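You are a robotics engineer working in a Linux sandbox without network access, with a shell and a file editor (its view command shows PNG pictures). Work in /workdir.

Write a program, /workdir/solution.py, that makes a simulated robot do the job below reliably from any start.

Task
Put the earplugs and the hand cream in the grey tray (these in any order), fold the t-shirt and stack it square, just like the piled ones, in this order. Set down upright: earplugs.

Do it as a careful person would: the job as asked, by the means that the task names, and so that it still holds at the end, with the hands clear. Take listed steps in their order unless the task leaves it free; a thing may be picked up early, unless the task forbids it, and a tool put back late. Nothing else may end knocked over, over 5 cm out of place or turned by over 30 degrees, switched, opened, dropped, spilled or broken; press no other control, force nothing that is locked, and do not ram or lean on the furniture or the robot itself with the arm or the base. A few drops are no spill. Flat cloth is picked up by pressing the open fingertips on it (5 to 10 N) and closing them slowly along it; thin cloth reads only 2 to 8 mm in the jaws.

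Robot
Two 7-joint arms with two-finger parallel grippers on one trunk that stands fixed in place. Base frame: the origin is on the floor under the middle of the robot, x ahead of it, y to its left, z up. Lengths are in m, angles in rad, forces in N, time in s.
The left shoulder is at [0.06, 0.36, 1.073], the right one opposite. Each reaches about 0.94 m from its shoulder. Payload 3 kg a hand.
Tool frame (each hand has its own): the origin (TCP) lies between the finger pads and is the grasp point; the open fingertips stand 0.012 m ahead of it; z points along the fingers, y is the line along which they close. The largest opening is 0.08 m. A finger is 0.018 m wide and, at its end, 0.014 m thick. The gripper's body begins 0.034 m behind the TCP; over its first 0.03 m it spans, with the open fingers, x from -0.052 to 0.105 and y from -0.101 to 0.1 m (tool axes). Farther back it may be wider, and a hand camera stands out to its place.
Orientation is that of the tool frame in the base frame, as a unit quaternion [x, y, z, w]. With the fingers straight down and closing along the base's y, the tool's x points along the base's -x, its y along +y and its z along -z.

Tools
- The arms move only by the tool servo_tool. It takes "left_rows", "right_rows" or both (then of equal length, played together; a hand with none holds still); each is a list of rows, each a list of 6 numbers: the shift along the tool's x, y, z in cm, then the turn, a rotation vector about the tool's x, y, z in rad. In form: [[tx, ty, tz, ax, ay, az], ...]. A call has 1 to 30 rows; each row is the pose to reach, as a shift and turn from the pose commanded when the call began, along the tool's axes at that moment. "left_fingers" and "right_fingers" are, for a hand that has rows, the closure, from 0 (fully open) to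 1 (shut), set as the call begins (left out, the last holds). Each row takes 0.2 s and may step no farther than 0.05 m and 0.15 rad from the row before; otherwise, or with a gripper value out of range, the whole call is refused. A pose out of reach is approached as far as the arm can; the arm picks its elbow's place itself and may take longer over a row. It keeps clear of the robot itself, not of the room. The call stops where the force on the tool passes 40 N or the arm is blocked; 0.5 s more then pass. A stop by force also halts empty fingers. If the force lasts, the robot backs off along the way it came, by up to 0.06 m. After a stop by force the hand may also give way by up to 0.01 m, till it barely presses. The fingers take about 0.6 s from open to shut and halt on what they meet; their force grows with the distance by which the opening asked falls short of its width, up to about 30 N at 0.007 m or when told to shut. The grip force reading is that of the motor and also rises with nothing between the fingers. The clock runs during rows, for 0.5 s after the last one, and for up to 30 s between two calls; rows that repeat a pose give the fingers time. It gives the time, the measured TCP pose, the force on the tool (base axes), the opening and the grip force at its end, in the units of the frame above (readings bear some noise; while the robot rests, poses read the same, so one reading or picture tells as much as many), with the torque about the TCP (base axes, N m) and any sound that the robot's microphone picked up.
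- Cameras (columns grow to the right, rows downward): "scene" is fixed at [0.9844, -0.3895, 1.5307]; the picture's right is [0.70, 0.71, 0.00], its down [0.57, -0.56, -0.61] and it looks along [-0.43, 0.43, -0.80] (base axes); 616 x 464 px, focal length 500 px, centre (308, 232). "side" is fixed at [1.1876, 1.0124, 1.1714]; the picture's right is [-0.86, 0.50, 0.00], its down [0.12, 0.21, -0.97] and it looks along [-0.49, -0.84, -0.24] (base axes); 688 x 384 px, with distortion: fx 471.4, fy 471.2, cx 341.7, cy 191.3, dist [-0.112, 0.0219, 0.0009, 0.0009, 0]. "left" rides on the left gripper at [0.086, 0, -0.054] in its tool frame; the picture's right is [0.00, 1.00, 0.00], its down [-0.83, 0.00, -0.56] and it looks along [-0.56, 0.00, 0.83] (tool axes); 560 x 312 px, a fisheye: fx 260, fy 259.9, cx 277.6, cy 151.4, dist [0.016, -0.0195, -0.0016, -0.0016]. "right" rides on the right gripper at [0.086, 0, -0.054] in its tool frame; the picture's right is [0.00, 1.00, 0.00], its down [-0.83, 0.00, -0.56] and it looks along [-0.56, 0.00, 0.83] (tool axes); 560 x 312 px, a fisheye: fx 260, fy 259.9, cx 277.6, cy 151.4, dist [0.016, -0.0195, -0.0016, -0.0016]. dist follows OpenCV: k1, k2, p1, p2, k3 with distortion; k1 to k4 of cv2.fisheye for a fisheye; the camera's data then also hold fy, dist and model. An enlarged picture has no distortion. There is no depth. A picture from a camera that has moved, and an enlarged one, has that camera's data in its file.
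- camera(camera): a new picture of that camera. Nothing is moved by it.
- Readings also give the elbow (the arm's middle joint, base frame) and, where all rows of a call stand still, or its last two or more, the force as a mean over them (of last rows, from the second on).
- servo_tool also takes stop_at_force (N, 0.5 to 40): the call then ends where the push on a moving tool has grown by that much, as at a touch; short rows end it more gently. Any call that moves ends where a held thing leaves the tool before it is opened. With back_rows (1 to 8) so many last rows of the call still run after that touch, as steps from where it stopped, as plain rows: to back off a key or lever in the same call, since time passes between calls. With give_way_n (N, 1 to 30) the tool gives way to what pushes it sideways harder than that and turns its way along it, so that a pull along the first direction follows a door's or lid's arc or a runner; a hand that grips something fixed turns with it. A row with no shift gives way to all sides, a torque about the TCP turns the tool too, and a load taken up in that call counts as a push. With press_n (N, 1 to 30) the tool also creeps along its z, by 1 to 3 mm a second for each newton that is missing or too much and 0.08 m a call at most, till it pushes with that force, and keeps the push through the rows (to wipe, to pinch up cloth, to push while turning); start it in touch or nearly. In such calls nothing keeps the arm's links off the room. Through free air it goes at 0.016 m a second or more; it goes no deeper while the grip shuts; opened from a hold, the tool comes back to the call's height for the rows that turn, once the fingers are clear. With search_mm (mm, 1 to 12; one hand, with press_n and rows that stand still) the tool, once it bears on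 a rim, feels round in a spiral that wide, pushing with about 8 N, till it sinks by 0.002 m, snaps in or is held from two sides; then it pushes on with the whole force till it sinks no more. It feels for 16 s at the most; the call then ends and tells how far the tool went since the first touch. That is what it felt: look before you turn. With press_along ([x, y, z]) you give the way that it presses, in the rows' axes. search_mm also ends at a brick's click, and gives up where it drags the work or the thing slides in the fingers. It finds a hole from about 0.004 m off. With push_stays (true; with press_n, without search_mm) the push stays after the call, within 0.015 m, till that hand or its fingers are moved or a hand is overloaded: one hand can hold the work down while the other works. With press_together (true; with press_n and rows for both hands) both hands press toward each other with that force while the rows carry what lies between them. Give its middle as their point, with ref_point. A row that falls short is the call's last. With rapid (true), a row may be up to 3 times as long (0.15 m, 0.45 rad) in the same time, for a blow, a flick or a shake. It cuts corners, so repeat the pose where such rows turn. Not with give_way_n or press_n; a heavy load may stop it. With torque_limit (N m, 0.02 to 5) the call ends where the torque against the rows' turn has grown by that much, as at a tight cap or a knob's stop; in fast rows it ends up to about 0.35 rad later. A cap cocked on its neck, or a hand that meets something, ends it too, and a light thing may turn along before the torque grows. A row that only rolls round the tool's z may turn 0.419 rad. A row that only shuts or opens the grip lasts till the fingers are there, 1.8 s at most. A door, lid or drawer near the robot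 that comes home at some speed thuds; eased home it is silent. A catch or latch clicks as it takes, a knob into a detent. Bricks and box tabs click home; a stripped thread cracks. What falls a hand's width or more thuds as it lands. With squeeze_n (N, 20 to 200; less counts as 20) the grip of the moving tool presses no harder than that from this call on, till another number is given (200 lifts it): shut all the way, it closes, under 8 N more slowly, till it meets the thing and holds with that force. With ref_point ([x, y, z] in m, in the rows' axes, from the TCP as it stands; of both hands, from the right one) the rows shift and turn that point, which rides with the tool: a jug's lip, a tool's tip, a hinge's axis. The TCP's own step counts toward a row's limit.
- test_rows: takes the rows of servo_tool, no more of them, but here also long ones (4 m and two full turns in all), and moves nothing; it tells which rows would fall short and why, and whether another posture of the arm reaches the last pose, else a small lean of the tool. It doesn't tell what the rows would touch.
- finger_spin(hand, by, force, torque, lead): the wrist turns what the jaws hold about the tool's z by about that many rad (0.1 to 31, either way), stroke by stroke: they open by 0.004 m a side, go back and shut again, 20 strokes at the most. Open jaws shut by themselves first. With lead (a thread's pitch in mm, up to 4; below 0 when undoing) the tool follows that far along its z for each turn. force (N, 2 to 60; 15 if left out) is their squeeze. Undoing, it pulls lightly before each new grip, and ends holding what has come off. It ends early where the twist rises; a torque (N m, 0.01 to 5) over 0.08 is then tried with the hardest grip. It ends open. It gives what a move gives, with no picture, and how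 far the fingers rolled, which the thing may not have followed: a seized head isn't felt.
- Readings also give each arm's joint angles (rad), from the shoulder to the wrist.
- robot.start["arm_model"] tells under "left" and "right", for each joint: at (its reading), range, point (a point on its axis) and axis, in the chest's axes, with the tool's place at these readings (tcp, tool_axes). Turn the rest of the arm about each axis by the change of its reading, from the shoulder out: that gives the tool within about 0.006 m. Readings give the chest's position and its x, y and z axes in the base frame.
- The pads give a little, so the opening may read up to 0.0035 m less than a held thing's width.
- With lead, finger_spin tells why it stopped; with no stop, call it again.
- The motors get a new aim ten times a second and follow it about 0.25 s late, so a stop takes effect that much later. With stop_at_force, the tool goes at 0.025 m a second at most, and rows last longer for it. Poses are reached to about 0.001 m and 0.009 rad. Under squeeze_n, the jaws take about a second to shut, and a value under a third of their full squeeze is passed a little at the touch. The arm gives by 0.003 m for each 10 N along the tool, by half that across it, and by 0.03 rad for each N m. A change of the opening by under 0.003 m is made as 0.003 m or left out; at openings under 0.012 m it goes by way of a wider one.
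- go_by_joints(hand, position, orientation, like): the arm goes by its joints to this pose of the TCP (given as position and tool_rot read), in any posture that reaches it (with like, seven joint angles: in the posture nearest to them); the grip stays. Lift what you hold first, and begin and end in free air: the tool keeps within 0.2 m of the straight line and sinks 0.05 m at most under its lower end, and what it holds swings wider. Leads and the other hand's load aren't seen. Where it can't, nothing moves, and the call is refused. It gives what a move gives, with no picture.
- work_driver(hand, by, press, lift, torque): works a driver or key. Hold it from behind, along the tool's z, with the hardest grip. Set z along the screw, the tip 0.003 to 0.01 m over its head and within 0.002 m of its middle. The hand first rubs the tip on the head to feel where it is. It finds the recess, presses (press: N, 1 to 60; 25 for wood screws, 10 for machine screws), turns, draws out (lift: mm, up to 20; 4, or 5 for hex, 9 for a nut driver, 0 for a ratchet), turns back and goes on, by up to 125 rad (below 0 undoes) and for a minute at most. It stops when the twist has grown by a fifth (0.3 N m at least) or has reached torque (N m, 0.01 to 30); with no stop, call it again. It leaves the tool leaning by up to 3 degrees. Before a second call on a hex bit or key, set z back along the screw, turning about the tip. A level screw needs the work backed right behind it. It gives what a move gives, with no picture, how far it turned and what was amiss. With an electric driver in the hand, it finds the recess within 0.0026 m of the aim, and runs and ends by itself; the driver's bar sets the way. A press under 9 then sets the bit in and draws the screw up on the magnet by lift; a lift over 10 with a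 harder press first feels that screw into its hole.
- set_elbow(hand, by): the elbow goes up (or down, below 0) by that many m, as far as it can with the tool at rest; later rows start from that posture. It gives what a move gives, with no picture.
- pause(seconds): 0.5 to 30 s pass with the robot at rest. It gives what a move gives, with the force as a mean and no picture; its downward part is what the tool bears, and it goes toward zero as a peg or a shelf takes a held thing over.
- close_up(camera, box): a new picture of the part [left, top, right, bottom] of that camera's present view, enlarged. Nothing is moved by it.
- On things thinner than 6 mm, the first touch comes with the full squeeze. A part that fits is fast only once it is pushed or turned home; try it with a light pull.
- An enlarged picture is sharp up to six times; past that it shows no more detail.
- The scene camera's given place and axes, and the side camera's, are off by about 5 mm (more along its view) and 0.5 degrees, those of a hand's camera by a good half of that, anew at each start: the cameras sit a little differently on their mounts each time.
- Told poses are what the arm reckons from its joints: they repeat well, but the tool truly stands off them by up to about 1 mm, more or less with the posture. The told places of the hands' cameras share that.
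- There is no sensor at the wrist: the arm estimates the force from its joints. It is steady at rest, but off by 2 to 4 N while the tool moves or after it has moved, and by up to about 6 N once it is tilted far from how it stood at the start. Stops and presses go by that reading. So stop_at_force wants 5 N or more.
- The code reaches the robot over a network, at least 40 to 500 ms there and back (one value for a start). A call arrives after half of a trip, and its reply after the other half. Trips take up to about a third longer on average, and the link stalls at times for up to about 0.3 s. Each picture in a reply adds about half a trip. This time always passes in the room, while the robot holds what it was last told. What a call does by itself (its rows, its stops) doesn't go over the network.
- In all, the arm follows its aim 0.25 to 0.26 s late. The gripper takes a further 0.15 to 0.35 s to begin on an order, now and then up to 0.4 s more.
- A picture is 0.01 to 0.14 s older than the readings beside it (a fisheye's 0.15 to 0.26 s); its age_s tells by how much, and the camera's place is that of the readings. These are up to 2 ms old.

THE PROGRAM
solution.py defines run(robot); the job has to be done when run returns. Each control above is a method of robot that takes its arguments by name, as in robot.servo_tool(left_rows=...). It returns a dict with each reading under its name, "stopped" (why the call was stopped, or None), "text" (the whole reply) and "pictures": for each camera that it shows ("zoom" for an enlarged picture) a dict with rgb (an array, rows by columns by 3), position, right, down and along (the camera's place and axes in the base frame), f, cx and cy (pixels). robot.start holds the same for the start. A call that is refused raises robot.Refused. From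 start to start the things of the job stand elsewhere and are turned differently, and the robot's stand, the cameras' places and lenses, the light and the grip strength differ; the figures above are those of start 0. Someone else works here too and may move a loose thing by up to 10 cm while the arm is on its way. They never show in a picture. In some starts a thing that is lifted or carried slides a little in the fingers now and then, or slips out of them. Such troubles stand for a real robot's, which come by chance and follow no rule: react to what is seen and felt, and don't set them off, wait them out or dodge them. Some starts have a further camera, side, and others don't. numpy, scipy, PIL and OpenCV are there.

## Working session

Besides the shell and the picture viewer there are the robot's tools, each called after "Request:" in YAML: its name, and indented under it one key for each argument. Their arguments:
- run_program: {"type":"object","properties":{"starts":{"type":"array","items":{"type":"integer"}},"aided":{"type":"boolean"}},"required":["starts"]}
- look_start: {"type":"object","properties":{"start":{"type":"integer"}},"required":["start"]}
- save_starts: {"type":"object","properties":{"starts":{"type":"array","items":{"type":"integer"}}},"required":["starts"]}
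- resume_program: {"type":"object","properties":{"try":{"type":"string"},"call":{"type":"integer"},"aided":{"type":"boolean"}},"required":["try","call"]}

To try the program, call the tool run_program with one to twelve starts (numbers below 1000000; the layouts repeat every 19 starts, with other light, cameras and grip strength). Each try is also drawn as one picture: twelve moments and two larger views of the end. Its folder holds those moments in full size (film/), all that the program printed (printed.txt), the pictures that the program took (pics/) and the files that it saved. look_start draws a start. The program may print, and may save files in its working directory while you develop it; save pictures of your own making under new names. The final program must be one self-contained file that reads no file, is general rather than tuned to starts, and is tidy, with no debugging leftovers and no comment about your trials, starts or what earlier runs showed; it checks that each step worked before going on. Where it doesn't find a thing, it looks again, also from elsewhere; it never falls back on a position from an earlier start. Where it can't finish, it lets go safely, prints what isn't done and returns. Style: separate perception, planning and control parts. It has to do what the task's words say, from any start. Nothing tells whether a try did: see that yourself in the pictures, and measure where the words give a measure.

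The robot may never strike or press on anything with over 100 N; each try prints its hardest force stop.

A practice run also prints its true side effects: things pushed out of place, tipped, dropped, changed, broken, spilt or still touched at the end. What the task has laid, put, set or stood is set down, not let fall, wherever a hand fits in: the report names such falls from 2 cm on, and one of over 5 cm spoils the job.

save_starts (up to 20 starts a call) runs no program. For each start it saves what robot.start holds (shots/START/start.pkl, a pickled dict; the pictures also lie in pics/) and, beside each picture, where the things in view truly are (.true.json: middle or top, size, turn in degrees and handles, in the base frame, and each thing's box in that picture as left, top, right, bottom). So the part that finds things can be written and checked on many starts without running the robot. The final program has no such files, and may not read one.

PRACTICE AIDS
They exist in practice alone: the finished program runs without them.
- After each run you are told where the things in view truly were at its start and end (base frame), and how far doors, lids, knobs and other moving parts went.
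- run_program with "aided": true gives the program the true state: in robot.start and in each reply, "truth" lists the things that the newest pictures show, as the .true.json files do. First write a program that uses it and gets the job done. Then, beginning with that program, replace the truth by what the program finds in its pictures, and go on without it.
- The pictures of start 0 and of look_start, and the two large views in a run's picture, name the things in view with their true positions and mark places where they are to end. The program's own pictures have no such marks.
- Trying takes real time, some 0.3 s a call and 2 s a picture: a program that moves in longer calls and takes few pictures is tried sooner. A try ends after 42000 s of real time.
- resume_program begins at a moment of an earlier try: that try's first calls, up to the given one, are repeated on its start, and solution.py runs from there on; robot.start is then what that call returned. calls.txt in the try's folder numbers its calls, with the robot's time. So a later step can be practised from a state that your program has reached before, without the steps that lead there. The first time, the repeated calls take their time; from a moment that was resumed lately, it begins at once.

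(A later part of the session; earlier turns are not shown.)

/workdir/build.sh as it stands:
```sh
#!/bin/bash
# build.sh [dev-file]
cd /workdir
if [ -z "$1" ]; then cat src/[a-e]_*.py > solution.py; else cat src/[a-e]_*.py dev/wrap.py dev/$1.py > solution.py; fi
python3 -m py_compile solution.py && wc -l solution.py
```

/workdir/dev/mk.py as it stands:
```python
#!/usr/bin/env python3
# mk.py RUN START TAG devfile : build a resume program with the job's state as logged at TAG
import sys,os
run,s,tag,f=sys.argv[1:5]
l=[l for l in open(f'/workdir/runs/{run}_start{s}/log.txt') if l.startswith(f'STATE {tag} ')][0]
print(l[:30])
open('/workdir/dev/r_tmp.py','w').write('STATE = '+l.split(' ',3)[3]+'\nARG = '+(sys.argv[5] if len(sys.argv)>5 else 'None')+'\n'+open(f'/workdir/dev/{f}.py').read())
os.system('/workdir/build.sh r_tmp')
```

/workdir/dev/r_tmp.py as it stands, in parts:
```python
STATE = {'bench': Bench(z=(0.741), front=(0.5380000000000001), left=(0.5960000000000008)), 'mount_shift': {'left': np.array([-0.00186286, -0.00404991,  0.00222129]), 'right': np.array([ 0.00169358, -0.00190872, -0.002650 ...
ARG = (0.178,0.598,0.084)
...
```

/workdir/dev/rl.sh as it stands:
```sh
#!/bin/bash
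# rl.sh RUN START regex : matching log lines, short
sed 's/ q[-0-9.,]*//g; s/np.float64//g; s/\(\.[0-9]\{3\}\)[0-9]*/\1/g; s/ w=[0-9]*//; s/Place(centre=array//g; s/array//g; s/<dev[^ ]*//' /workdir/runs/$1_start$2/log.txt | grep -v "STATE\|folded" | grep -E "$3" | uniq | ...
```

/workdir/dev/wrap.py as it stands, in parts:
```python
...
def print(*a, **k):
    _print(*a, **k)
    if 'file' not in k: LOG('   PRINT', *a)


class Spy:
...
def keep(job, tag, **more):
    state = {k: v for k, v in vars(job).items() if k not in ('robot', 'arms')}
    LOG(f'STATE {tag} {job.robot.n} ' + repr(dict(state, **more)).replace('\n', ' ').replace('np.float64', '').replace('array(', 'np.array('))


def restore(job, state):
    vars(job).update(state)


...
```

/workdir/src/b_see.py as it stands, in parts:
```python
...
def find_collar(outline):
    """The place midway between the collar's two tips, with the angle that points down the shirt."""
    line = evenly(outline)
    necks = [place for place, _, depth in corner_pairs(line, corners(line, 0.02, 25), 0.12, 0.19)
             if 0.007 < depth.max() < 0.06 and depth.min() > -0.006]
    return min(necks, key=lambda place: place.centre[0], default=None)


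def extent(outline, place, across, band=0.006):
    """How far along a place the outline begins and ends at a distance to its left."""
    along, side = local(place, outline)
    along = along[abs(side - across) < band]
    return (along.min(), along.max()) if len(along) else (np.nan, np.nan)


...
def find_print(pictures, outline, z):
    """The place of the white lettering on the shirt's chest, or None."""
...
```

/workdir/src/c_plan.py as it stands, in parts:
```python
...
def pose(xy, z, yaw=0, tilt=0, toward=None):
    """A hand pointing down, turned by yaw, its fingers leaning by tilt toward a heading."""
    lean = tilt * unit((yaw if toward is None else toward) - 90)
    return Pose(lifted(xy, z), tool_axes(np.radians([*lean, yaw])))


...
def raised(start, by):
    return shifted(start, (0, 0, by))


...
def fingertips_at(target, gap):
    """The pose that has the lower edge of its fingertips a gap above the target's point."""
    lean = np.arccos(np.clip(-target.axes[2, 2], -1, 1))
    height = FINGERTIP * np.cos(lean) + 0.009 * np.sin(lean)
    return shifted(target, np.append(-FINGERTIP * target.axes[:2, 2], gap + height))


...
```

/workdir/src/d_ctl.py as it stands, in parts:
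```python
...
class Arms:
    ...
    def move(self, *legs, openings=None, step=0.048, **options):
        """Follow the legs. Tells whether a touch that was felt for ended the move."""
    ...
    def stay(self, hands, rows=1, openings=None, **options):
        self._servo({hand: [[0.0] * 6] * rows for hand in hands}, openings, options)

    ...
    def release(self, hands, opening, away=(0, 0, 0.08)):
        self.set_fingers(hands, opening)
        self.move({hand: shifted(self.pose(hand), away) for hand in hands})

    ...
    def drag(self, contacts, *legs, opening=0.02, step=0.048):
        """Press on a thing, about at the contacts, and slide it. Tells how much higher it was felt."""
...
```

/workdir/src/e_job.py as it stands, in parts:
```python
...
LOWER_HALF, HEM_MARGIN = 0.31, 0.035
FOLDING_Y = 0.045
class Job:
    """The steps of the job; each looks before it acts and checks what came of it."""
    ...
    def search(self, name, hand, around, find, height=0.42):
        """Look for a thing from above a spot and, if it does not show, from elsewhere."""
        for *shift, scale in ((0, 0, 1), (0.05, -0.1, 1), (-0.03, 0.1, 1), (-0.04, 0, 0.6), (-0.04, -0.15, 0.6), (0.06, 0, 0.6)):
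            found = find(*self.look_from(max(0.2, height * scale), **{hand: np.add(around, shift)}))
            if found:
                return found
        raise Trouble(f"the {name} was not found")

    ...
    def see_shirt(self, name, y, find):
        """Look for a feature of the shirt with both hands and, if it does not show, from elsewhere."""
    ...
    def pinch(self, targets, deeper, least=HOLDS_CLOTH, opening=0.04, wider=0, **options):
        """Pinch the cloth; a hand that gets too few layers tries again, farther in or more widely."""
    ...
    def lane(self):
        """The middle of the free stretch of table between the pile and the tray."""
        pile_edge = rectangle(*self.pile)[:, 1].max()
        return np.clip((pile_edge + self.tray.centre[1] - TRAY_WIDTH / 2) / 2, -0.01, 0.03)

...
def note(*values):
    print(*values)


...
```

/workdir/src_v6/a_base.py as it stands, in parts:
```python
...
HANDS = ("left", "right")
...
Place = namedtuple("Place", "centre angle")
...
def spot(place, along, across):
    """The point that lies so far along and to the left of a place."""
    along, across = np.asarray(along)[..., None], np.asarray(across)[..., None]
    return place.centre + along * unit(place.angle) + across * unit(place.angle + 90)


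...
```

```bash
cd /workdir && X=0.48,0.96 Y=-0.34,0.36 R=0.0014 C=3 G=1.1 python3 dev/views.py 057 165 "fold_in_half|see_half" ; cat dev/see.py
```

```text
import sys,json,glob,os,time; sys.path.insert(0,'/workdir/dev')
import geo
for f in ('a_base','b_see'): exec(compile(open(f'/workdir/src/{f}.py').read(),f,'exec'))
np.set_printoptions(precision=3,suppress=True,linewidth=160)
def P(path,opening=0.08): return Picture(geo.load(path),opening,0.74)
def RP(run,s,n,opening=0.08): return P(sorted(glob.glob(f'/workdir/runs/{run}_start{s}/pics/{n}*.png'))[0][:-4],opening)
def truth(s):
    T={}
    for f in glob.glob(f'/workdir/shots/{s}/pics/*.true.json'):
        for t in json.load(open(f))['things']: T[t['name']]=t
    return T
ctr=lambda t:np.array(t.get('centre',t.get('top')))[:2]
import pickle
def SP(s,h):
    st=pickle.load(open(f'/workdir/shots/{s}/start.pkl','rb')); d=st['pictures'][h]; tool=Pose(np.array(st[h+'_position']),Rotation.from_quat(st[h+'_tool_rot']).as_matrix())
    sh=find_mount_shift(Picture(d,0.08,0.74),tool); return Picture(d,0.08,0.74,np.zeros(3) if sh is None else sh),sh
def note(*a): NOTES.append(a)
NOTES=[]
import re
def calls(run,s,pat=''):
    """yield (picture path, log line, truth dict, state) for each camera call of a logged run"""
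    d=f'/workdir/runs/{run}_start{s}'; pics=[f[:-4] for f in sorted(glob.glob(d+'/pics/*.png')) if '/000_' not in f]
    L=open(d+'/log.txt').read().split('\n'); out=[]; st={}; op={'l':0.08,'r':0.08}
    if not glob.glob(d+'/pics/000_*'): pics=pics[len(pics)-sum(bool(re.match(r'\[\d+\] \S+ (left|right|scene|side) ',l)) for l in L):]
    for l in L:
        if l.startswith('STATE') and not st: st=eval(l.split(' ',3)[3])
    for l in L:
        for h,o in re.findall(r'\| ([lr]) .*? o([\d.]+) g',l): op[h]=float(o)/1000
        m=re.match(r'\[\d+\] \S+ (left|right|scene|side) ',l)
        if m: out.append([pics[len(out)],l,{},m[1],op.get(m[1][0],0)])
        m=re.match(r'      T ([a-z ]+) ([-\d.,]+) \S+$',l)
        if m: out[-1][2][m[1]]=np.array(eval(m[2]))
        m=re.match(r'      T hem (\S+) (\S+) cuff (\S+) (\S+) neck (\S+)',l)
        if m: v=[np.array(eval(x)) for x in m.groups()]; out[-1][2].update(hem=v[:2],cuff=v[2:4],neck=v[4:])
        m=re.match(r'      T folded work t-shirt (\S+) (\S+)',l)
        if m and eval(m[1])[2]>0.76: out[-1][2]['pile']=np.array([*eval(m[1]),float(m[2])])
    for f,l,T,h,o in out:
        if h in HANDS and re.search(pat,l): yield Picture(geo.load(f),o,0.74,st['mount_shift'][h]),os.path.basename(f),l,T,st
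```

View /workdir/v/o.png

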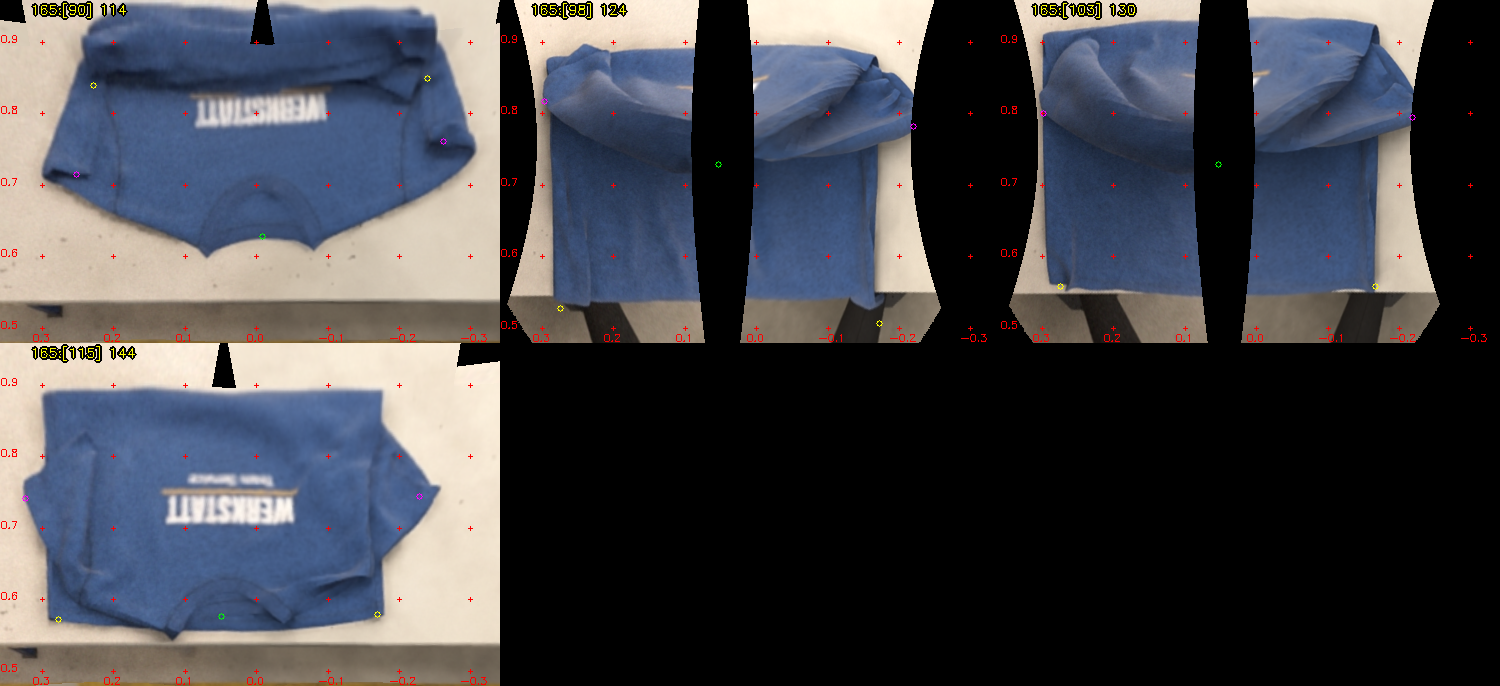

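```bash
cd /workdir && dev/rl.sh 057 165 "^\[9[2-5]\]" ; for s in 162 163 164 166 167 168 169; do echo $s; dev/rl.sh 057 $s "pinch<pinch<take_edge|set_fingers<pinch<pinch|lay_shoulders<fold_in_half 5|# hem 0|# half" | tail -9 | grep -v take_edge | cut -c1-170| head -7; done
```

```text
[92] pinch<pinch<take_edge 15 t=177.4 | l 0.681,0.177,0.757 F-0,2,2 o40.0 g0 | r 0.702,-0.179,0.757 F-0,-1,-1 o39.6 g0
[93] touch_down<pinch<pinch 3 t=178.6 | l 0.681,0.177,0.755 F-0,2,7 o39.8 g0 | r 0.703,-0.179,0.755 F-2,-1,8 o39.6 g0
[94] set_fingers<pinch<pinch 1 t=184.2 | l 0.682,0.177,0.754 F2,2,9 o4.8 g25 | r 0.704,-0.179,0.755 F-0,-1,10 o3.3 g5
[95] swing<lay_lower_half<fold_in_half 14 t=187.6 | l 0.582,0.227,1.435 F2,2,-2 o4.2 g26 | r 0.585,-0.137,1.435 F-1,0,-0 o2.6 g3
162
[94] set_fingers<pinch<pinch 1 t=200.0 | l 0.689,0.180,0.755 F1,0,9 o3.8 g35 | r 0.702,-0.177,0.755 F0,-2,9 o3.2 g35
[99] set_fingers<pinch<pinch 1 t=209.1 | r 0.707,-0.167,0.755 F1,1,8 o3.8 g35
   # hem 0.606 ([0.606, 0.045]), angle=(2.748)) inset 0.081 height 0.398
   # hem 0.595 ([0.595, 0.045]), angle=(4.151)) inset 0.081 height 0.391
[111] swing<lay_shoulders<fold_in_half 5 t=238.2 | l 0.645,0.193,0.765 F0,1,3 o3.5 g34 | r 0.687,-0.158,0.766 F0,0,3 o3.5 g34
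   # half ([0.522, 0.03 ]), angle=(-0.860)) ([0.729, 0.025]), angle=0.0) -1.427 [((-0.183), (0.154)), ((-0.179), (0.160))]
[144] set_fingers<pinch<pinch 1 t=307.0 | l 0.862,0.157,0.759 F2,-0,9 o6.1 g12
163
[81] set_fingers<pinch<pinch 1 t=155.1 | l 0.712,0.174,0.755 F-1,2,7 o4.1 g20 | r 0.737,-0.251,0.755 F2,0,5 o3.8 g20
[92] set_fingers<pinch<pinch 1 t=183.7 | l 0.705,0.178,0.755 F-0,2,9 o4.6 g7 | r 0.711,-0.179,0.755 F0,-1,8 o4.1 g20
   # hem 0.575 ([0.575, 0.045]), angle=(-0.458)) inset 0.079 height 0.401
[99] swing<lay_shoulders<fold_in_half 5 t=199.2 | l 0.644,0.229,0.766 F-1,1,3 o4.1 g5 | r 0.640,-0.133,0.765 F1,0,2 o3.5 g20
   # half ([0.531, 0.046]), angle=(-1.142)) ([0.733, 0.043]), angle=0.0) -0.877 [((-0.171), (0.156)), ((-0.175), (0.154))]
[123] set_fingers<pinch<pinch 1 t=252.7 | l 0.867,0.176,0.759 F-2,1,9 o8.4 g8
[128] set_fingers<pinch<pinch 1 t=264.9 | r 0.626,0.188,0.758 F1,-1,10 o8.1 g10
164
[83] set_fingers<pinch<pinch 1 t=164.3 | l 0.690,0.163,0.755 F2,0,8 o3.8 g8 | r 0.723,-0.263,0.755 F-1,-2,7 o3.8 g12
[95] set_fingers<pinch<pinch 1 t=194.4 | l 0.684,0.167,0.754 F0,-4,9 o4.3 g13 | r 0.701,-0.193,0.754 F0,1,8 o4.6 g12
   # hem 0.5 None inset 0.082 height 0.397
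   # hem 0.579 ([0.579, 0.045]), angle=(-2.290)) inset 0.082 height 0.405
[107] swing<lay_shoulders<fold_in_half 5 t=221.2 | l 0.661,0.243,0.765 F2,-2,-1 o3.8 g11 | r 0.637,-0.122,0.765 F-0,0,3 o3.8 g8
   # half ([0.534, 0.056]), angle=(-0.726)) ([0.74 , 0.049]), angle=0.0) -1.890 [((-0.176), (0.147)), ((-0.178), (0.156))]
[141] set_fingers<pinch<pinch 1 t=285.1 | l 0.869,0.181,0.758 F-0,-2,9 o6.7 g21
166
[82] set_fingers<pinch<pinch 1 t=172.9 | l 0.680,0.164,0.755 F2,-1,7 o3.2 g9 | r 0.710,-0.260,0.755 F0,0,7 o4.1 g8
[93] set_fingers<pinch<pinch 1 t=202.3 | l 0.680,0.178,0.754 F1,-0,11 o4.1 g33 | r 0.696,-0.180,0.754 F1,-0,10 o4.1 g33
   # hem 0.583 ([0.583, 0.045]), angle=(2.290)) inset 0.082 height 0.397
[100] swing<lay_shoulders<fold_in_half 5 t=218.6 | l 0.643,0.212,0.765 F2,0,0 o3.8 g33 | r 0.666,-0.152,0.765 F-0,-0,1 o3.8 g34
   # half ([0.532, 0.037]), angle=(1.170)) ([0.743, 0.032]), angle=0.763) -1.238 [((-0.186), (0.146)), ((-0.178), (0.153))]
[131] set_fingers<pinch<pinch 1 t=285.7 | l 0.869,0.165,0.758 F0,1,10 o7.4 g14
[136] set_fingers<pinch<pinch 1 t=298.4 | r 0.623,0.178,0.758 F0,-2,10 o6.5 g15
167
[101] set_fingers<pinch<pinch 1 t=195.5 | r 0.724,-0.165,0.755 F2,-2,9 o4.7 g8
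   # hem 0.604 ([0.604, 0.045]), angle=(2.748)) inset 0.080 height 0.399
   # hem 0.592 ([0.592, 0.045]), angle=(3.661)) inset 0.080 height 0.392
[113] swing<lay_shoulders<fold_in_half 5 t=221.5 | l 0.644,0.192,0.765 F-1,-0,2 o3.4 g24 | r 0.680,-0.152,0.765 F0,-2,1 o2.8 g4
   # half ([0.525, 0.025]), angle=(2.066)) ([0.721, 0.019]), angle=0.0) -1.594 [((-0.177), (0.158)), ((-0.157), (0.164))]
[145] set_fingers<pinch<pinch 1 t=281.0 | l 0.859,0.151,0.758 F-1,-2,9 o3.7 g24
[150] set_fingers<pinch<pinch 1 t=289.8 | r 0.622,0.165,0.758 F2,-2,10 o4.7 g24
168
[81] set_fingers<pinch<pinch 1 t=141.5 | l 0.672,0.149,0.755 F0,-0,7 o3.4 g21 | r 0.715,-0.275,0.755 F2,-0,5 o4.0 g21
[92] set_fingers<pinch<pinch 1 t=165.8 | l 0.688,0.174,0.754 F1,-2,9 o4.0 g21 | r 0.715,-0.182,0.754 F1,-1,9 o4.3 g21
   # hem 0.58 ([0.58 , 0.045]), angle=(2.748)) inset 0.080 height 0.399
[99] swing<lay_shoulders<fold_in_half 5 t=180.3 | l 0.636,0.207,0.764 F1,-1,3 o3.7 g21 | r 0.663,-0.155,0.765 F2,0,1 o3.7 g21
   # half ([0.531, 0.032]), angle=(1.552)) ([0.739, 0.028]), angle=1.591) -1.030 [((-0.181), (0.146)), ((-0.174), (0.157))]
[124] set_fingers<pinch<pinch 1 t=231.0 | l 0.862,0.161,0.759 F-1,-0,10 o7.1 g9
[130] set_fingers<pinch<pinch 1 t=243.6 | r 0.621,0.174,0.758 F2,0,10 o7.4 g8
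169
[80] set_fingers<pinch<pinch 1 t=149.3 | l 0.704,0.184,0.754 F1,-0,7 o3.9 g6 | r 0.728,-0.238,0.755 F1,0,7 o4.3 g10
[91] set_fingers<pinch<pinch 1 t=174.7 | l 0.679,0.174,0.754 F0,2,10 o3.5 g27 | r 0.706,-0.183,0.755 F-1,-1,9 o3.5 g27
   # hem 0.594 ([0.594, 0.045]), angle=(3.661)) inset 0.080 height 0.399
[98] swing<lay_shoulders<fold_in_half 5 t=190.1 | l 0.646,0.201,0.763 F2,1,1 o3.5 g27 | r 0.682,-0.160,0.765 F-1,-1,4 o3.1 g27
   # half ([0.523, 0.03 ]), angle=(1.537)) ([0.732, 0.034]), angle=2.935) 1.297 [((-0.183), (0.155)), ((-0.179), (0.157))]
[134] set_fingers<pinch<pinch 1 t=259.2 | l 0.861,0.174,0.756 F-2,1,9 o6.6 g20
[140] set_fingers<pinch<pinch 1 t=272.5 | r 0.623,0.177,0.758 F-1,-3,9 o7.8 g13
```

```bash
cd /workdir && cat > dev/r_hang2.py <<'EOF'
def state(job):
    def find(outline, pictures): return find_print(pictures, outline, job.bench.z + 0.01)
    def see_half(): return job.see_shirt("print", FOLDING_Y, find)
    logo, o = see_half()
    tips = [min(o[abs(o[:, 1] - logo.centre[1] - k * 0.08) < 0.03], key=lambda p: p[0]) for k in (1, -1)]
    note('TIPS', logo, tips, [logo.centre[0] - t[0] for t in tips], [extent(o, Place(logo.centre, 0), a)[1] for a in (0.13, -0.13)])
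    return logo, tips
def hang(job, hems):
    stops = [Place(np.array([job.bench.front + hem + LOWER_HALF, FOLDING_Y]), 0) for hem in (HEM_MARGIN, *hems, HEM_MARGIN)]
    job.arms.drag(*({hand: fingertips_at(pose(spot(place, -0.07, across), job.bench.z, 0, 14), 0.001)
                      for hand, across in zip(HANDS, (0.15, -0.17))} for place in stops), opening=0.04, step=0.0135)
def dev(robot):
    job = Job(Spy(robot)); restore(job, STATE); arms = job.arms; z = job.bench.z
    keep(job, 'x')
    hang(job, (-0.16,))
    state(job)
    hang(job, (-0.19,))
    state(job)
EOF
python3 dev/mk.py 057 165 fold_in_half r_hang2; grep -n "" runs/057_start165/calls.txt | sed -n '110,116p' | cut -c1-150
```

```text
1470 solution.py
STATE fold_in_half 113 {'bench
110:110 218.5 s servo_tool
111:111 219.8 s servo_tool
112:112 225.1 s servo_tool
113:113 226.2 s servo_tool
114:114 229.2 s servo_tool
115:115 229.3 s camera
116:116 229.5 s camera
```

Request:
resume_program:
  try: "057_start165"
  call: 113
  aided: true

```text
start 165: the program ran to its end; ended at 261 s after 18 calls; force stops 0; side effects: none; picture: runs/058_start165/film.png
truly, at the start (base frame, m): earplugs middle [0.586, 0.101, 0.763], turned -82.0 degrees; grey tray top [0.814, 0.237, 0.744], turned -72.0 degrees; hand cream middle [0.797, 0.098, 0.755], turned 12.0 degrees; work t-shirt middle [0.79, -0.241, 0.757], its own corners (two of the hem, then the upper outer ends) [[0.758, -0.388, 0.742], [0.78, -0.382, 0.741], [0.596, -0.181, 0.741], [0.687, -0.274, 0.746]], the middle of its top edge [0.854, 0.012, 0.746], 32% lying open; grey tray middle [0.814, 0.237, 0.752], turned -72.0 degrees
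truly, at the end (base frame, m): earplugs middle [0.804, 0.467, 0.767], turned -97.0 degrees; grey tray top [0.766, 0.466, 0.744], turned -90.0 degrees; hand cream middle [0.744, 0.466, 0.759], turned -3.0 degrees; work t-shirt middle [0.727, 0.052, 0.748], its own corners (two of the hem, then the upper outer ends) [[0.578, -0.176, 0.754], [0.553, 0.267, 0.742], [0.734, 0.319, 0.748], [0.743, -0.228, 0.746]], the middle of its top edge [0.561, 0.043, 0.747], 47% lying open
```

```bash
cd /workdir && dev/rl.sh 058 165 "TIPS|drag|T hem" && X=0.48,0.96 Y=-0.34,0.36 R=0.001 C=2 G=1.1 python3 dev/views.py 058 165 "see_half"
```

```text
[1] drag<hang 3 t=227.4 | l 0.810,0.195,0.765 F-0,1,2 o39.6 g0 | r 0.810,-0.125,0.765 F-1,-2,1 o39.6 g0
[2] touch_down<drag<hang 3 t=228.7 | l 0.811,0.195,0.762 F-0,1,1 o39.6 g0 | r 0.812,-0.125,0.761 F-2,-1,5 o39.6 g0
[3] touch_down<drag<hang 3 t=229.9 | l 0.811,0.194,0.760 F-1,1,4 o39.6 g0 | r 0.812,-0.125,0.761 F-2,-1,4 o39.6 g0
[4] drag<hang 30 t=236.5 | l 0.811,0.196,0.759 F-4,1,5 o39.6 g0 | r 0.809,-0.126,0.760 F-4,1,3 o39.6 g0
[5] rise<drag<hang 2 t=237.8 | l 0.810,0.195,0.838 F1,2,0 o39.6 g0 | r 0.810,-0.125,0.838 F-1,-1,0 o39.6 g0
      T hem 0.578,-0.169,0.753 0.566,0.275,0.742 cuff 0.743,0.324,0.747 0.743,-0.228,0.746 neck 0.571,0.048,0.747 top 0.772 C 0.884,-0.170 0.877,0.297 0.566,0.288 0.578,-0.178
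   # TIPS ([0.735, 0.036]), angle=0.0) [([0.542, 0.118]), ([ 0.556, -0.016])] [(0.193), (0.179)] [(0.152), (0.152)]
[9] drag<hang 10 t=244.6 | l 0.811,0.194,0.766 F-0,1,1 o39.6 g0 | r 0.809,-0.124,0.766 F-1,-1,-0 o39.6 g0
[10] touch_down<drag<hang 3 t=245.8 | l 0.812,0.194,0.763 F-0,2,2 o39.6 g0 | r 0.810,-0.125,0.761 F-1,-0,4 o39.6 g0
[11] touch_down<drag<hang 3 t=247.0 | l 0.812,0.194,0.759 F1,2,4 o39.6 g0 | r 0.810,-0.124,0.760 F-2,-2,5 o39.6 g0
[12] touch_down<drag<hang 3 t=248.2 | l 0.813,0.194,0.759 F0,2,6 o39.6 g0 | r 0.811,-0.124,0.760 F-2,-2,5 o39.6 g0
[13] drag<hang 30 t=254.9 | l 0.756,0.195,0.760 F-1,2,3 o39.6 g0 | r 0.756,-0.125,0.761 F-2,-1,2 o39.6 g0
[14] drag<hang 4 t=256.3 | l 0.810,0.195,0.759 F-2,0,3 o39.6 g0 | r 0.810,-0.126,0.760 F-2,-0,4 o39.6 g0
[15] rise<drag<hang 2 t=257.4 | l 0.810,0.196,0.838 F-1,1,1 o39.6 g0 | r 0.809,-0.126,0.839 F-0,0,-1 o39.6 g0
      T hem 0.578,-0.176,0.754 0.553,0.267,0.742 cuff 0.734,0.319,0.748 0.743,-0.228,0.746 neck 0.561,0.043,0.747 top 0.771 C 0.884,-0.169 0.864,0.298 0.553,0.280 0.578,-0.183
   # TIPS ([0.728, 0.033]), angle=0.0) [([0.532, 0.114]), ([ 0.55 , -0.018])] [(0.196), (0.178)] [(0.149), (0.157)]
```

View /workdir/v/o.png

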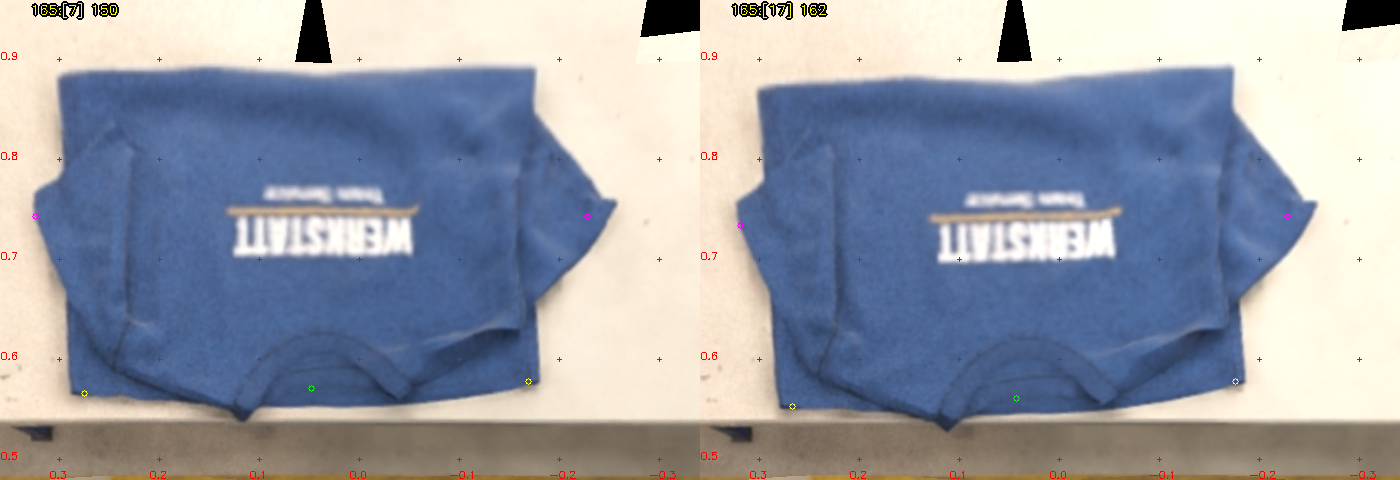

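```bash
cd /workdir && cat dev/op.py; ls runs | sed 's/_.*//' | uniq -c | tail -30 | tr '\n' ' '; cat > dev/op2.py <<'EOF'
import re,glob,sys
rows=[]
for d in sorted(glob.glob('/workdir/runs/0[3-9]*_start*')):
    try: L=open(d+'/log.txt').read().split('\n')
    except: continue
    idx=[i for i,l in enumerate(L) if re.match(r'\[\d+\] swing<lay_lower_half',l)]
    if not idx: continue
    i0=idx[0]; last={}
    for l in L[:i0]:
        if 'set_fingers<pinch' in l:
            for h,o,g in re.findall(r'\| ([lr]) .*? o([\d.]+) g(\d+)',l): last[h]=(float(o),int(g))
    aft={h:(float(o),int(g)) for h,o,g in re.findall(r'\| ([lr]) .*? o([\d.]+) g(\d+)',L[i0])}
    if len(last)==2:
        for h in 'lr': rows.append((aft[h][0],aft[h][1],last[h][0],last[h][1],d.split('/')[-1],h))
rows.sort()
print(len(rows))
for r in rows[:40]: print(r)
import collections
print(sorted(collections.Counter(r[0] for r in rows).items()))
EOF
python3 dev/op2.py
```

```text
#!/usr/bin/env python3
# op.py RUN... : pinch openings along the job
import sys,re,glob
for run in sys.argv[1:]:
  for d in sorted(glob.glob(f'/workdir/runs/{run}_start*'),key=lambda d:int(d.split('start')[-1])):
    L=open(d+'/log.txt').read().split('\n'); out=[]
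    for l in L:
        if 'set_fingers<pinch' in l: out.append('/'.join(h+o for h,o in re.findall(r'\| ([lr]) \S+ \S+ o(\S+)',l)))
    last=[l for l in L if re.match(r'\[\d+\] fold_onto_pile',l)]
    print(d.split('start')[-1],' '.join(out),'|',' '.join('/'.join(re.findall(r' o(\S+)',l)) for l in last[:4]))
      1 027       6 030       6 031       6 032       3 033       6 034       4 035       3 036       2 037       1 038      12 039       1 040       3 041       1 042       3 043      12 044       3 045      12 046       4 047      12 048      12 049      12 050      12 051      12 052       1 053       1 054       1 055       1 056       8 057       1 058 156
(2.3, 29, 3.9, 5, '052_start155', 'r')
(2.3, 32, 3.7, 6, '044_start65', 'r')
(2.4, 20, 4.4, 4, '048_start93', 'r')
(2.4, 25, 4.8, 4, '052_start152', 'r')
(2.6, 3, 3.3, 5, '057_start165', 'r')
(2.7, 4, 3.3, 6, '046_start82', 'r')
(2.8, 10, 3.5, 12, '049_start98', 'r')
(2.9, 8, 3.8, 12, '049_start96', 'r')
(2.9, 10, 3.4, 12, '046_start81', 'r')
(2.9, 12, 3.6, 14, '046_start77', 'r')
(3.0, 8, 3.4, 10, '049_start145', 'r')
(3.0, 21, 3.3, 20, '039_start50', 'r')
(3.1, 10, 3.8, 13, '048_start84', 'r')
(3.1, 12, 3.3, 12, '044_start63', 'r')
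(3.1, 25, 3.4, 24, '044_start62', 'r')
(3.2, 11, 3.4, 13, '048_start85', 'r')
(3.2, 22, 5.1, 3, '049_start97', 'r')
(3.2, 27, 3.4, 27, '052_start150', 'r')
(3.2, 28, 3.5, 28, '052_start159', 'r')
(3.2, 29, 3.5, 29, '048_start94', 'r')
(3.2, 40, 3.4, 40, '039_start52', 'r')
(3.3, 6, 4.2, 8, '049_start144', 'r')
(3.3, 24, 3.5, 24, '046_start72', 'l')
(3.3, 30, 3.5, 31, '046_start82', 'l')
(3.3, 32, 3.7, 32, '039_start59', 'l')
(3.4, 5, 4.7, 8, '057_start167', 'r')
(3.4, 9, 4.1, 12, '048_start95', 'r')
(3.4, 10, 3.7, 13, '046_start75', 'r')
(3.4, 10, 3.8, 11, '044_start68', 'r')
(3.4, 10, 3.9, 12, '039_start56', 'r')
(3.4, 21, 3.9, 21, '052_start153', 'r')
(3.4, 22, 3.5, 22, '048_start88', 'l')
(3.4, 24, 3.4, 24, '044_start62', 'l')
(3.4, 24, 3.5, 24, '052_start161', 'l')
(3.4, 24, 3.5, 25, '046_start76', 'r')
(3.4, 24, 3.6, 24, '048_start91', 'l')
(3.4, 25, 3.5, 25, '052_start152', 'l')
(3.4, 37, 3.4, 37, '044_start70', 'l')
(3.5, 4, 4.8, 8, '046_start83', 'r')
(3.5, 10, 3.8, 11, '044_start60', 'l')
[(2.3, 2), (2.4, 2), (2.6, 1), (2.7, 1), (2.8, 1), (2.9, 3), (3.0, 2), (3.1, 3), (3.2, 6), (3.3, 4), (3.4, 13), (3.5, 13), (3.6, 17), (3.7, 11), (3.8, 16), (3.9, 6), (4.0, 19), (4.1, 5), (4.2, 15), (4.3, 6), (4.4, 5), (4.5, 2), (4.6, 1), (4.7, 1), (5.3, 1)]
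```

```bash
cd /workdir && X=0.48,0.96 Y=-0.30,0.36 R=0.0017 C=4 G=1.1 python3 dev/views.py 052 052:155,044:65,048:93,052:152,046:82,049:98,049:96,046:81,046:77,049:145,048:84,057:167 "see_half" 0:1
```

```text
Traceback (most recent call last):
  File "/workdir/dev/views.py", line 22, in <module>
    for p,f,l,T,st in calls(run,s,pat):
                      ~~~~~^^^^^^^^^^^
  File "<string>", line 30, in calls
IndexError: list index out of range
```

```bash
cd /workdir && ls runs/044_start65 runs/048_start93 runs/046_start82 runs/049_start98 runs/052_start155; for d in 044_start65 048_start93 046_start82 049_start98 052_start155; do ls runs/$d/pics 2>/dev/null | wc -l; done; df -h /workdir | tail -1
```

```text
runs/044_start65:
calls.txt
film.png
log.txt
printed.txt
solution.py

runs/046_start82:
calls.txt
film.png
log.txt
printed.txt
solution.py

runs/048_start93:
calls.txt
film
film.png
log.txt
pics
printed.txt
solution.py

runs/049_start98:
calls.txt
film
film.png
log.txt
pics
printed.txt
solution.py

runs/052_start155:
calls.txt
film
film.png
log.txt
pics
printed.txt
solution.py
0
106
0
80
84
/dev/vda        252G  3.0G   79G   4% /
```

```bash
cd /workdir && X=0.46,0.94 Y=-0.30,0.36 R=0.0014 C=3 G=1.1 python3 dev/views.py 052 052:155,048:93,052:152,049:98,049:96,049:145,048:84,057:167,049:97 "see_half" -1
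```

```text
(no output)
```

View /workdir/v/o.png

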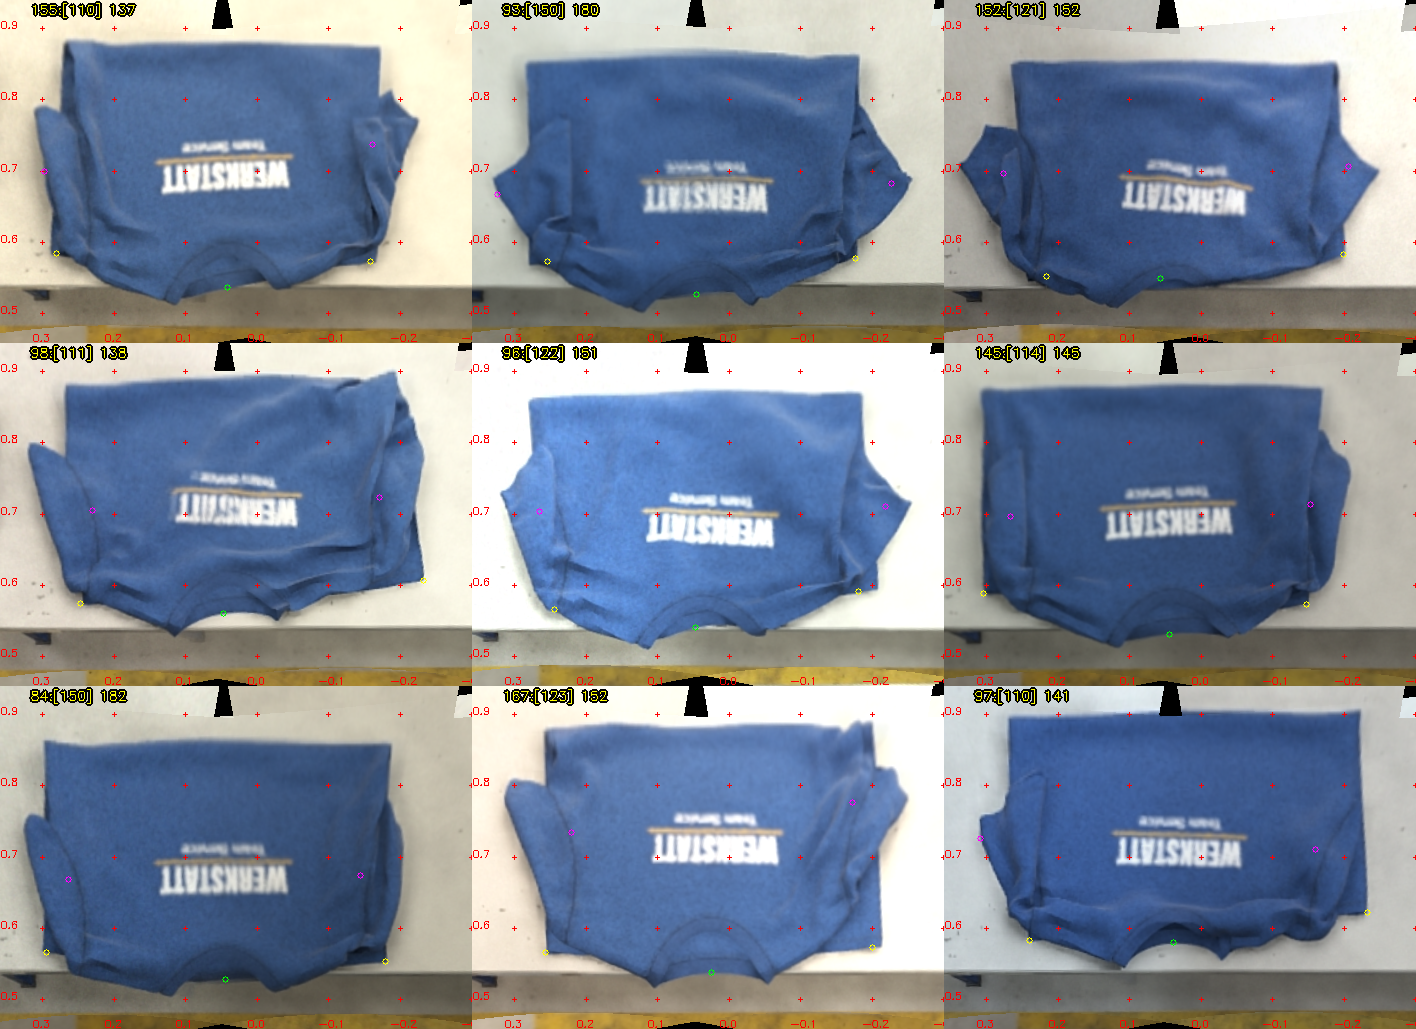

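```bash
cd /workdir && cat > dev/op3.py <<'EOF'
import re,glob,sys
for d in sorted(glob.glob('/workdir/runs/0[3-9]*_start*')):
    if len(sys.argv)>1 and d.split('/')[-1][:3] not in sys.argv[1:]: continue
    try: L=open(d+'/log.txt').read().split('\n')
    except: continue
    idx=[i for i,l in enumerate(L) if re.match(r'\[\d+\] swing<lay_lower_half',l)]
    c=[i for i,l in enumerate(L) if l.startswith('   # collar')]
    if not idx or not c: continue
    i0=idx[0]; out=[]
    for l in L[c[0]:i0]:
        if 'set_fingers<pinch' in l or 'rise<pinch' in l or re.match(r'\[\d+\] pinch<take_edge',l): out.append('/'.join(f'{h}{o}g{g}' for h,o,g in re.findall(r'\| ([lr]) .*? o([\d.]+) g(\d+)',l)))
    aft='/'.join(f'{h}{o}g{g}' for h,o,g in re.findall(r'\| ([lr]) .*? o([\d.]+) g(\d+)',L[i0]))
    if len(out)>1 or len(sys.argv)>1: print(d.split('/')[-1],' '.join(out),'->',aft)
EOF
python3 dev/op3.py
```

```text
039_start52 l3.5g14/r2.1g40 r3.4g40 -> l3.5g13/r3.2g40
044_start60 l3.8g11/r3.2g8 r4.6g12 -> l3.5g10/r4.2g11
044_start63 l4.2g9/r3.1g8 r3.3g12 -> l3.7g8/r3.1g12
044_start66 l4.0g26/r2.7g26 r4.3g6 -> l3.7g26/r3.7g5
044_start69 l3.2g43/r2.2g43 l4.0g14/r4.0g14 -> l3.6g13/r3.6g12
046_start79 l4.2g32/r3.0g31 r4.2g32 -> l3.8g32/r3.8g32
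048_start85 l4.6g11/r2.7g6 r3.4g13 -> l4.4g10/r3.2g11
048_start90 l4.6g6/r3.0g4 r4.6g16 -> l4.2g5/r4.2g15
048_start93 l3.7g20/r2.4g20 r4.4g4 -> l3.6g20/r2.4g20
049_start141 l3.9g9/r2.7g7 r4.3g30 -> l3.9g9/r4.3g30
049_start144 l3.6g38/r2.7g8 r4.2g8 -> l3.6g38/r3.3g6
049_start96 l4.2g46/r2.6g11 r3.8g12 -> l3.8g45/r2.9g8
049_start97 l3.8g22/r2.6g22 r5.1g3 -> l3.8g22/r3.2g22
049_start98 l4.1g12/r2.1g40 r3.5g12 -> l3.9g12/r2.8g10
052_start152 l3.5g25/r3.1g25 r3.2g25 r4.8g4 -> l3.4g25/r2.4g25
052_start153 l4.0g21/r2.9g20 r3.9g21 -> l4.0g21/r3.4g21
052_start156 l4.0g9/r3.2g5 r4.4g10 -> l4.0g9/r3.6g7
052_start158 l3.8g28/r3.0g4 r4.2g28 -> l3.6g28/r4.2g28
057_start162 l3.8g35/r3.2g35 r3.8g35 -> l3.5g35/r3.8g35
057_start167 l4.0g24/r2.8g5 r3.1g4 r4.7g8 -> l3.7g24/r3.4g5
```

```bash
cd /workdir && cat > dev/op4.py <<'EOF'
import re,glob,sys,numpy as np
import cv2
pts=[]
for d in sorted(glob.glob('/workdir/runs/0[3-9]*_start*')):
    try: L=open(d+'/log.txt').read().split('\n')
    except: continue
    idx=[i for i,l in enumerate(L) if re.match(r'\[\d+\] swing<lay_lower_half',l)]
    c=[i for i,l in enumerate(L) if l.startswith('   # collar')]
    if not idx or not c: continue
    i0=idx[0]; c=[k for k in c if k<i0][-1]
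    m=re.search(r'neck (\S+)',L[c-1]) or re.search(r'neck (\S+)',L[c-2]) or re.search(r'neck (\S+)',L[c-3])
    if not m: continue
    neck=np.array(eval(m[1]))[:2]; ang=np.radians(float(re.search(r'angle=(?:np.float64\()?([-\d.e]+)',L[c])[1]))
    tries={'l':[],'r':[]}
    for l in L[c:i0]:
        if 'set_fingers<pinch' in l:
            for h,p,F,o,g in re.findall(r'\| ([lr]) (\S+) F(\S+) o([\d.]+) g(\d+)',l):
                p=np.array(eval(p)); q=p[:2]-neck
                tries[h].append([q@[np.cos(ang),np.sin(ang)],q@[-np.sin(ang),np.cos(ang)],float(o),int(g),0,len(tries[h])])
    for h,o,g in re.findall(r'\| ([lr]) .*? o([\d.]+) g(\d+)',L[i0]):
        if tries[h]: tries[h][-1][2:5]=float(o),int(g),1
    pts+=tries['l']+tries['r']
pts=np.array(pts); im=np.full((500,1400,3),255,np.uint8)
for a,b,o,g,f,k in pts:
    x=int(350+(0.18-b)*12000) if b>0 else int(1050+(-0.175-b)*12000); y=int(250-(a-0.065)*12000)
    bad=o<3.05 or not f
    col=(0,0,255) if bad else (0,160,255) if o<3.45 else (0,160,0)
    cv2.circle(im,(x,y),5,col,-1 if k==0 else 2)
for b in np.arange(0.155,0.205,0.005):
    for x in (int(350+(0.18-b)*12000),int(1050+(-0.175+b)*12000)): cv2.putText(im,f'{b*1000:.0f}',(x-12,495),0,0.4,(0,0,0))
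for a in np.arange(0.05,0.085,0.005): cv2.putText(im,f'{a*1000:.0f}',(0,int(250-(a-0.065)*12000)),0,0.4,(0,0,0))
cv2.imwrite('/workdir/v/o.png',im)
EOF
python3 dev/op4.py
```

```text
(no output)
```

View /workdir/v/o.png

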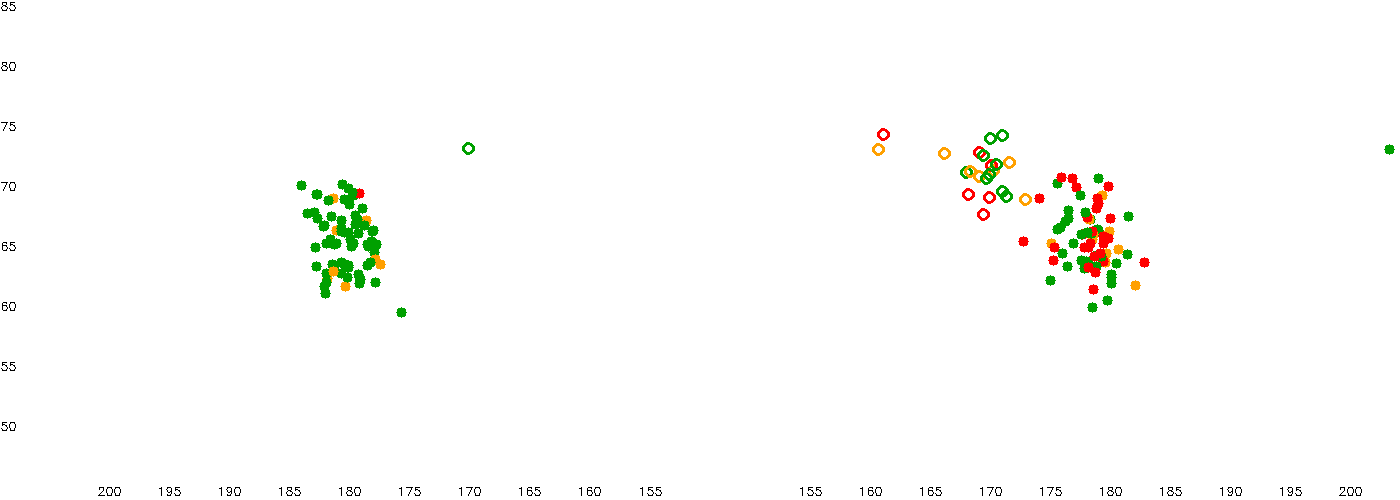

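```bash
cd /workdir && cat > dev/r_pin.py <<'EOF'
def dev(robot):
    job = Job(Spy(robot)); restore(job, STATE); arms = job.arms; z = job.bench.z
    keep(job, 'x')
    collar = Place(np.array([0.61, -0.006]), 3.575)
    def rd(): return '/'.join(f"{h[0]}{arms.opening(h)*1000:.1f}g{arms.reading[h+'_grip_force']:.0f}" for h in HANDS)
    for inset, side, opening, force in ARG:
        points = spot(collar, inset, np.array([1, -1]) * side)
        arms.pinch({hand: pose(point, z, collar.angle + yaw) for hand, point, yaw in zip(HANDS, points, (-90, 90))}, opening, force=force)
        a = rd()
        arms.move({h: raised(arms.pose(h), 0.02) for h in HANDS}, step=0.007)
        b = rd()
        arms.stay(HANDS, 5)
        c = rd()
        note('PIN', inset, side, opening, force, a, b, c)
        arms.move({h: raised(arms.pose(h), -0.017) for h in HANDS})
        arms.release(HANDS, opening, (0, 0, 0.04))
    job.see_shirt("collar", job.lane(), lambda outline, _: find_collar(outline))
EOF
python3 dev/mk.py 057 165 turn_over r_pin "[(0.082,0.18,0.04,9),(0.082,0.18,0.04,9),(0.082,0.18,0.05,9),(0.082,0.19,0.04,9),(0.082,0.19,0.05,9),(0.082,0.17,0.04,9),(0.082,0.17,0.05,9),(0.082,0.18,0.04,9)]"
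```

```text
1469 solution.py
STATE turn_over 88 {'bench': B
```

Request:
resume_program:
  try: "057_start165"
  call: 91
  aided: true

```text
start 165: the program ran to its end; ended at 219 s after 22 calls; force stops 1, the hardest at 42 N; side effects: work tee is still touched; picture: runs/059_start165/film.png
truly, at the start (base frame, m): earplugs middle [0.586, 0.101, 0.763], turned -82.0 degrees; grey tray top [0.814, 0.237, 0.744], turned -72.0 degrees; hand cream middle [0.797, 0.098, 0.755], turned 12.0 degrees; work t-shirt middle [0.79, -0.241, 0.757], its own corners (two of the hem, then the upper outer ends) [[0.758, -0.388, 0.742], [0.78, -0.382, 0.741], [0.596, -0.181, 0.741], [0.687, -0.274, 0.746]], the middle of its top edge [0.854, 0.012, 0.746], 32% lying open; grey tray middle [0.814, 0.237, 0.752], turned -72.0 degrees
truly, at the end (base frame, m): earplugs middle [0.804, 0.467, 0.767], turned -97.0 degrees; grey tray top [0.766, 0.466, 0.744], turned -90.0 degrees; hand cream middle [0.744, 0.466, 0.759], turned -3.0 degrees; work t-shirt middle [0.803, -0.004, 0.754], its own corners (two of the hem, then the upper outer ends) [[0.818, -0.236, 0.775], [0.804, 0.224, 0.751], [0.686, 0.247, 0.76], [0.737, -0.259, 0.766]], the middle of its top edge [0.626, -0.005, 0.742], 40% lying open; grey tray middle [0.766, 0.466, 0.752], turned -90.0 degrees
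<run_path>.Trouble: a move was stopped: stopped in row 1 (right hand): the force on the tool passed its limit at 42 N (the readings are from after the stop); the commanded pose is now the measured one
```

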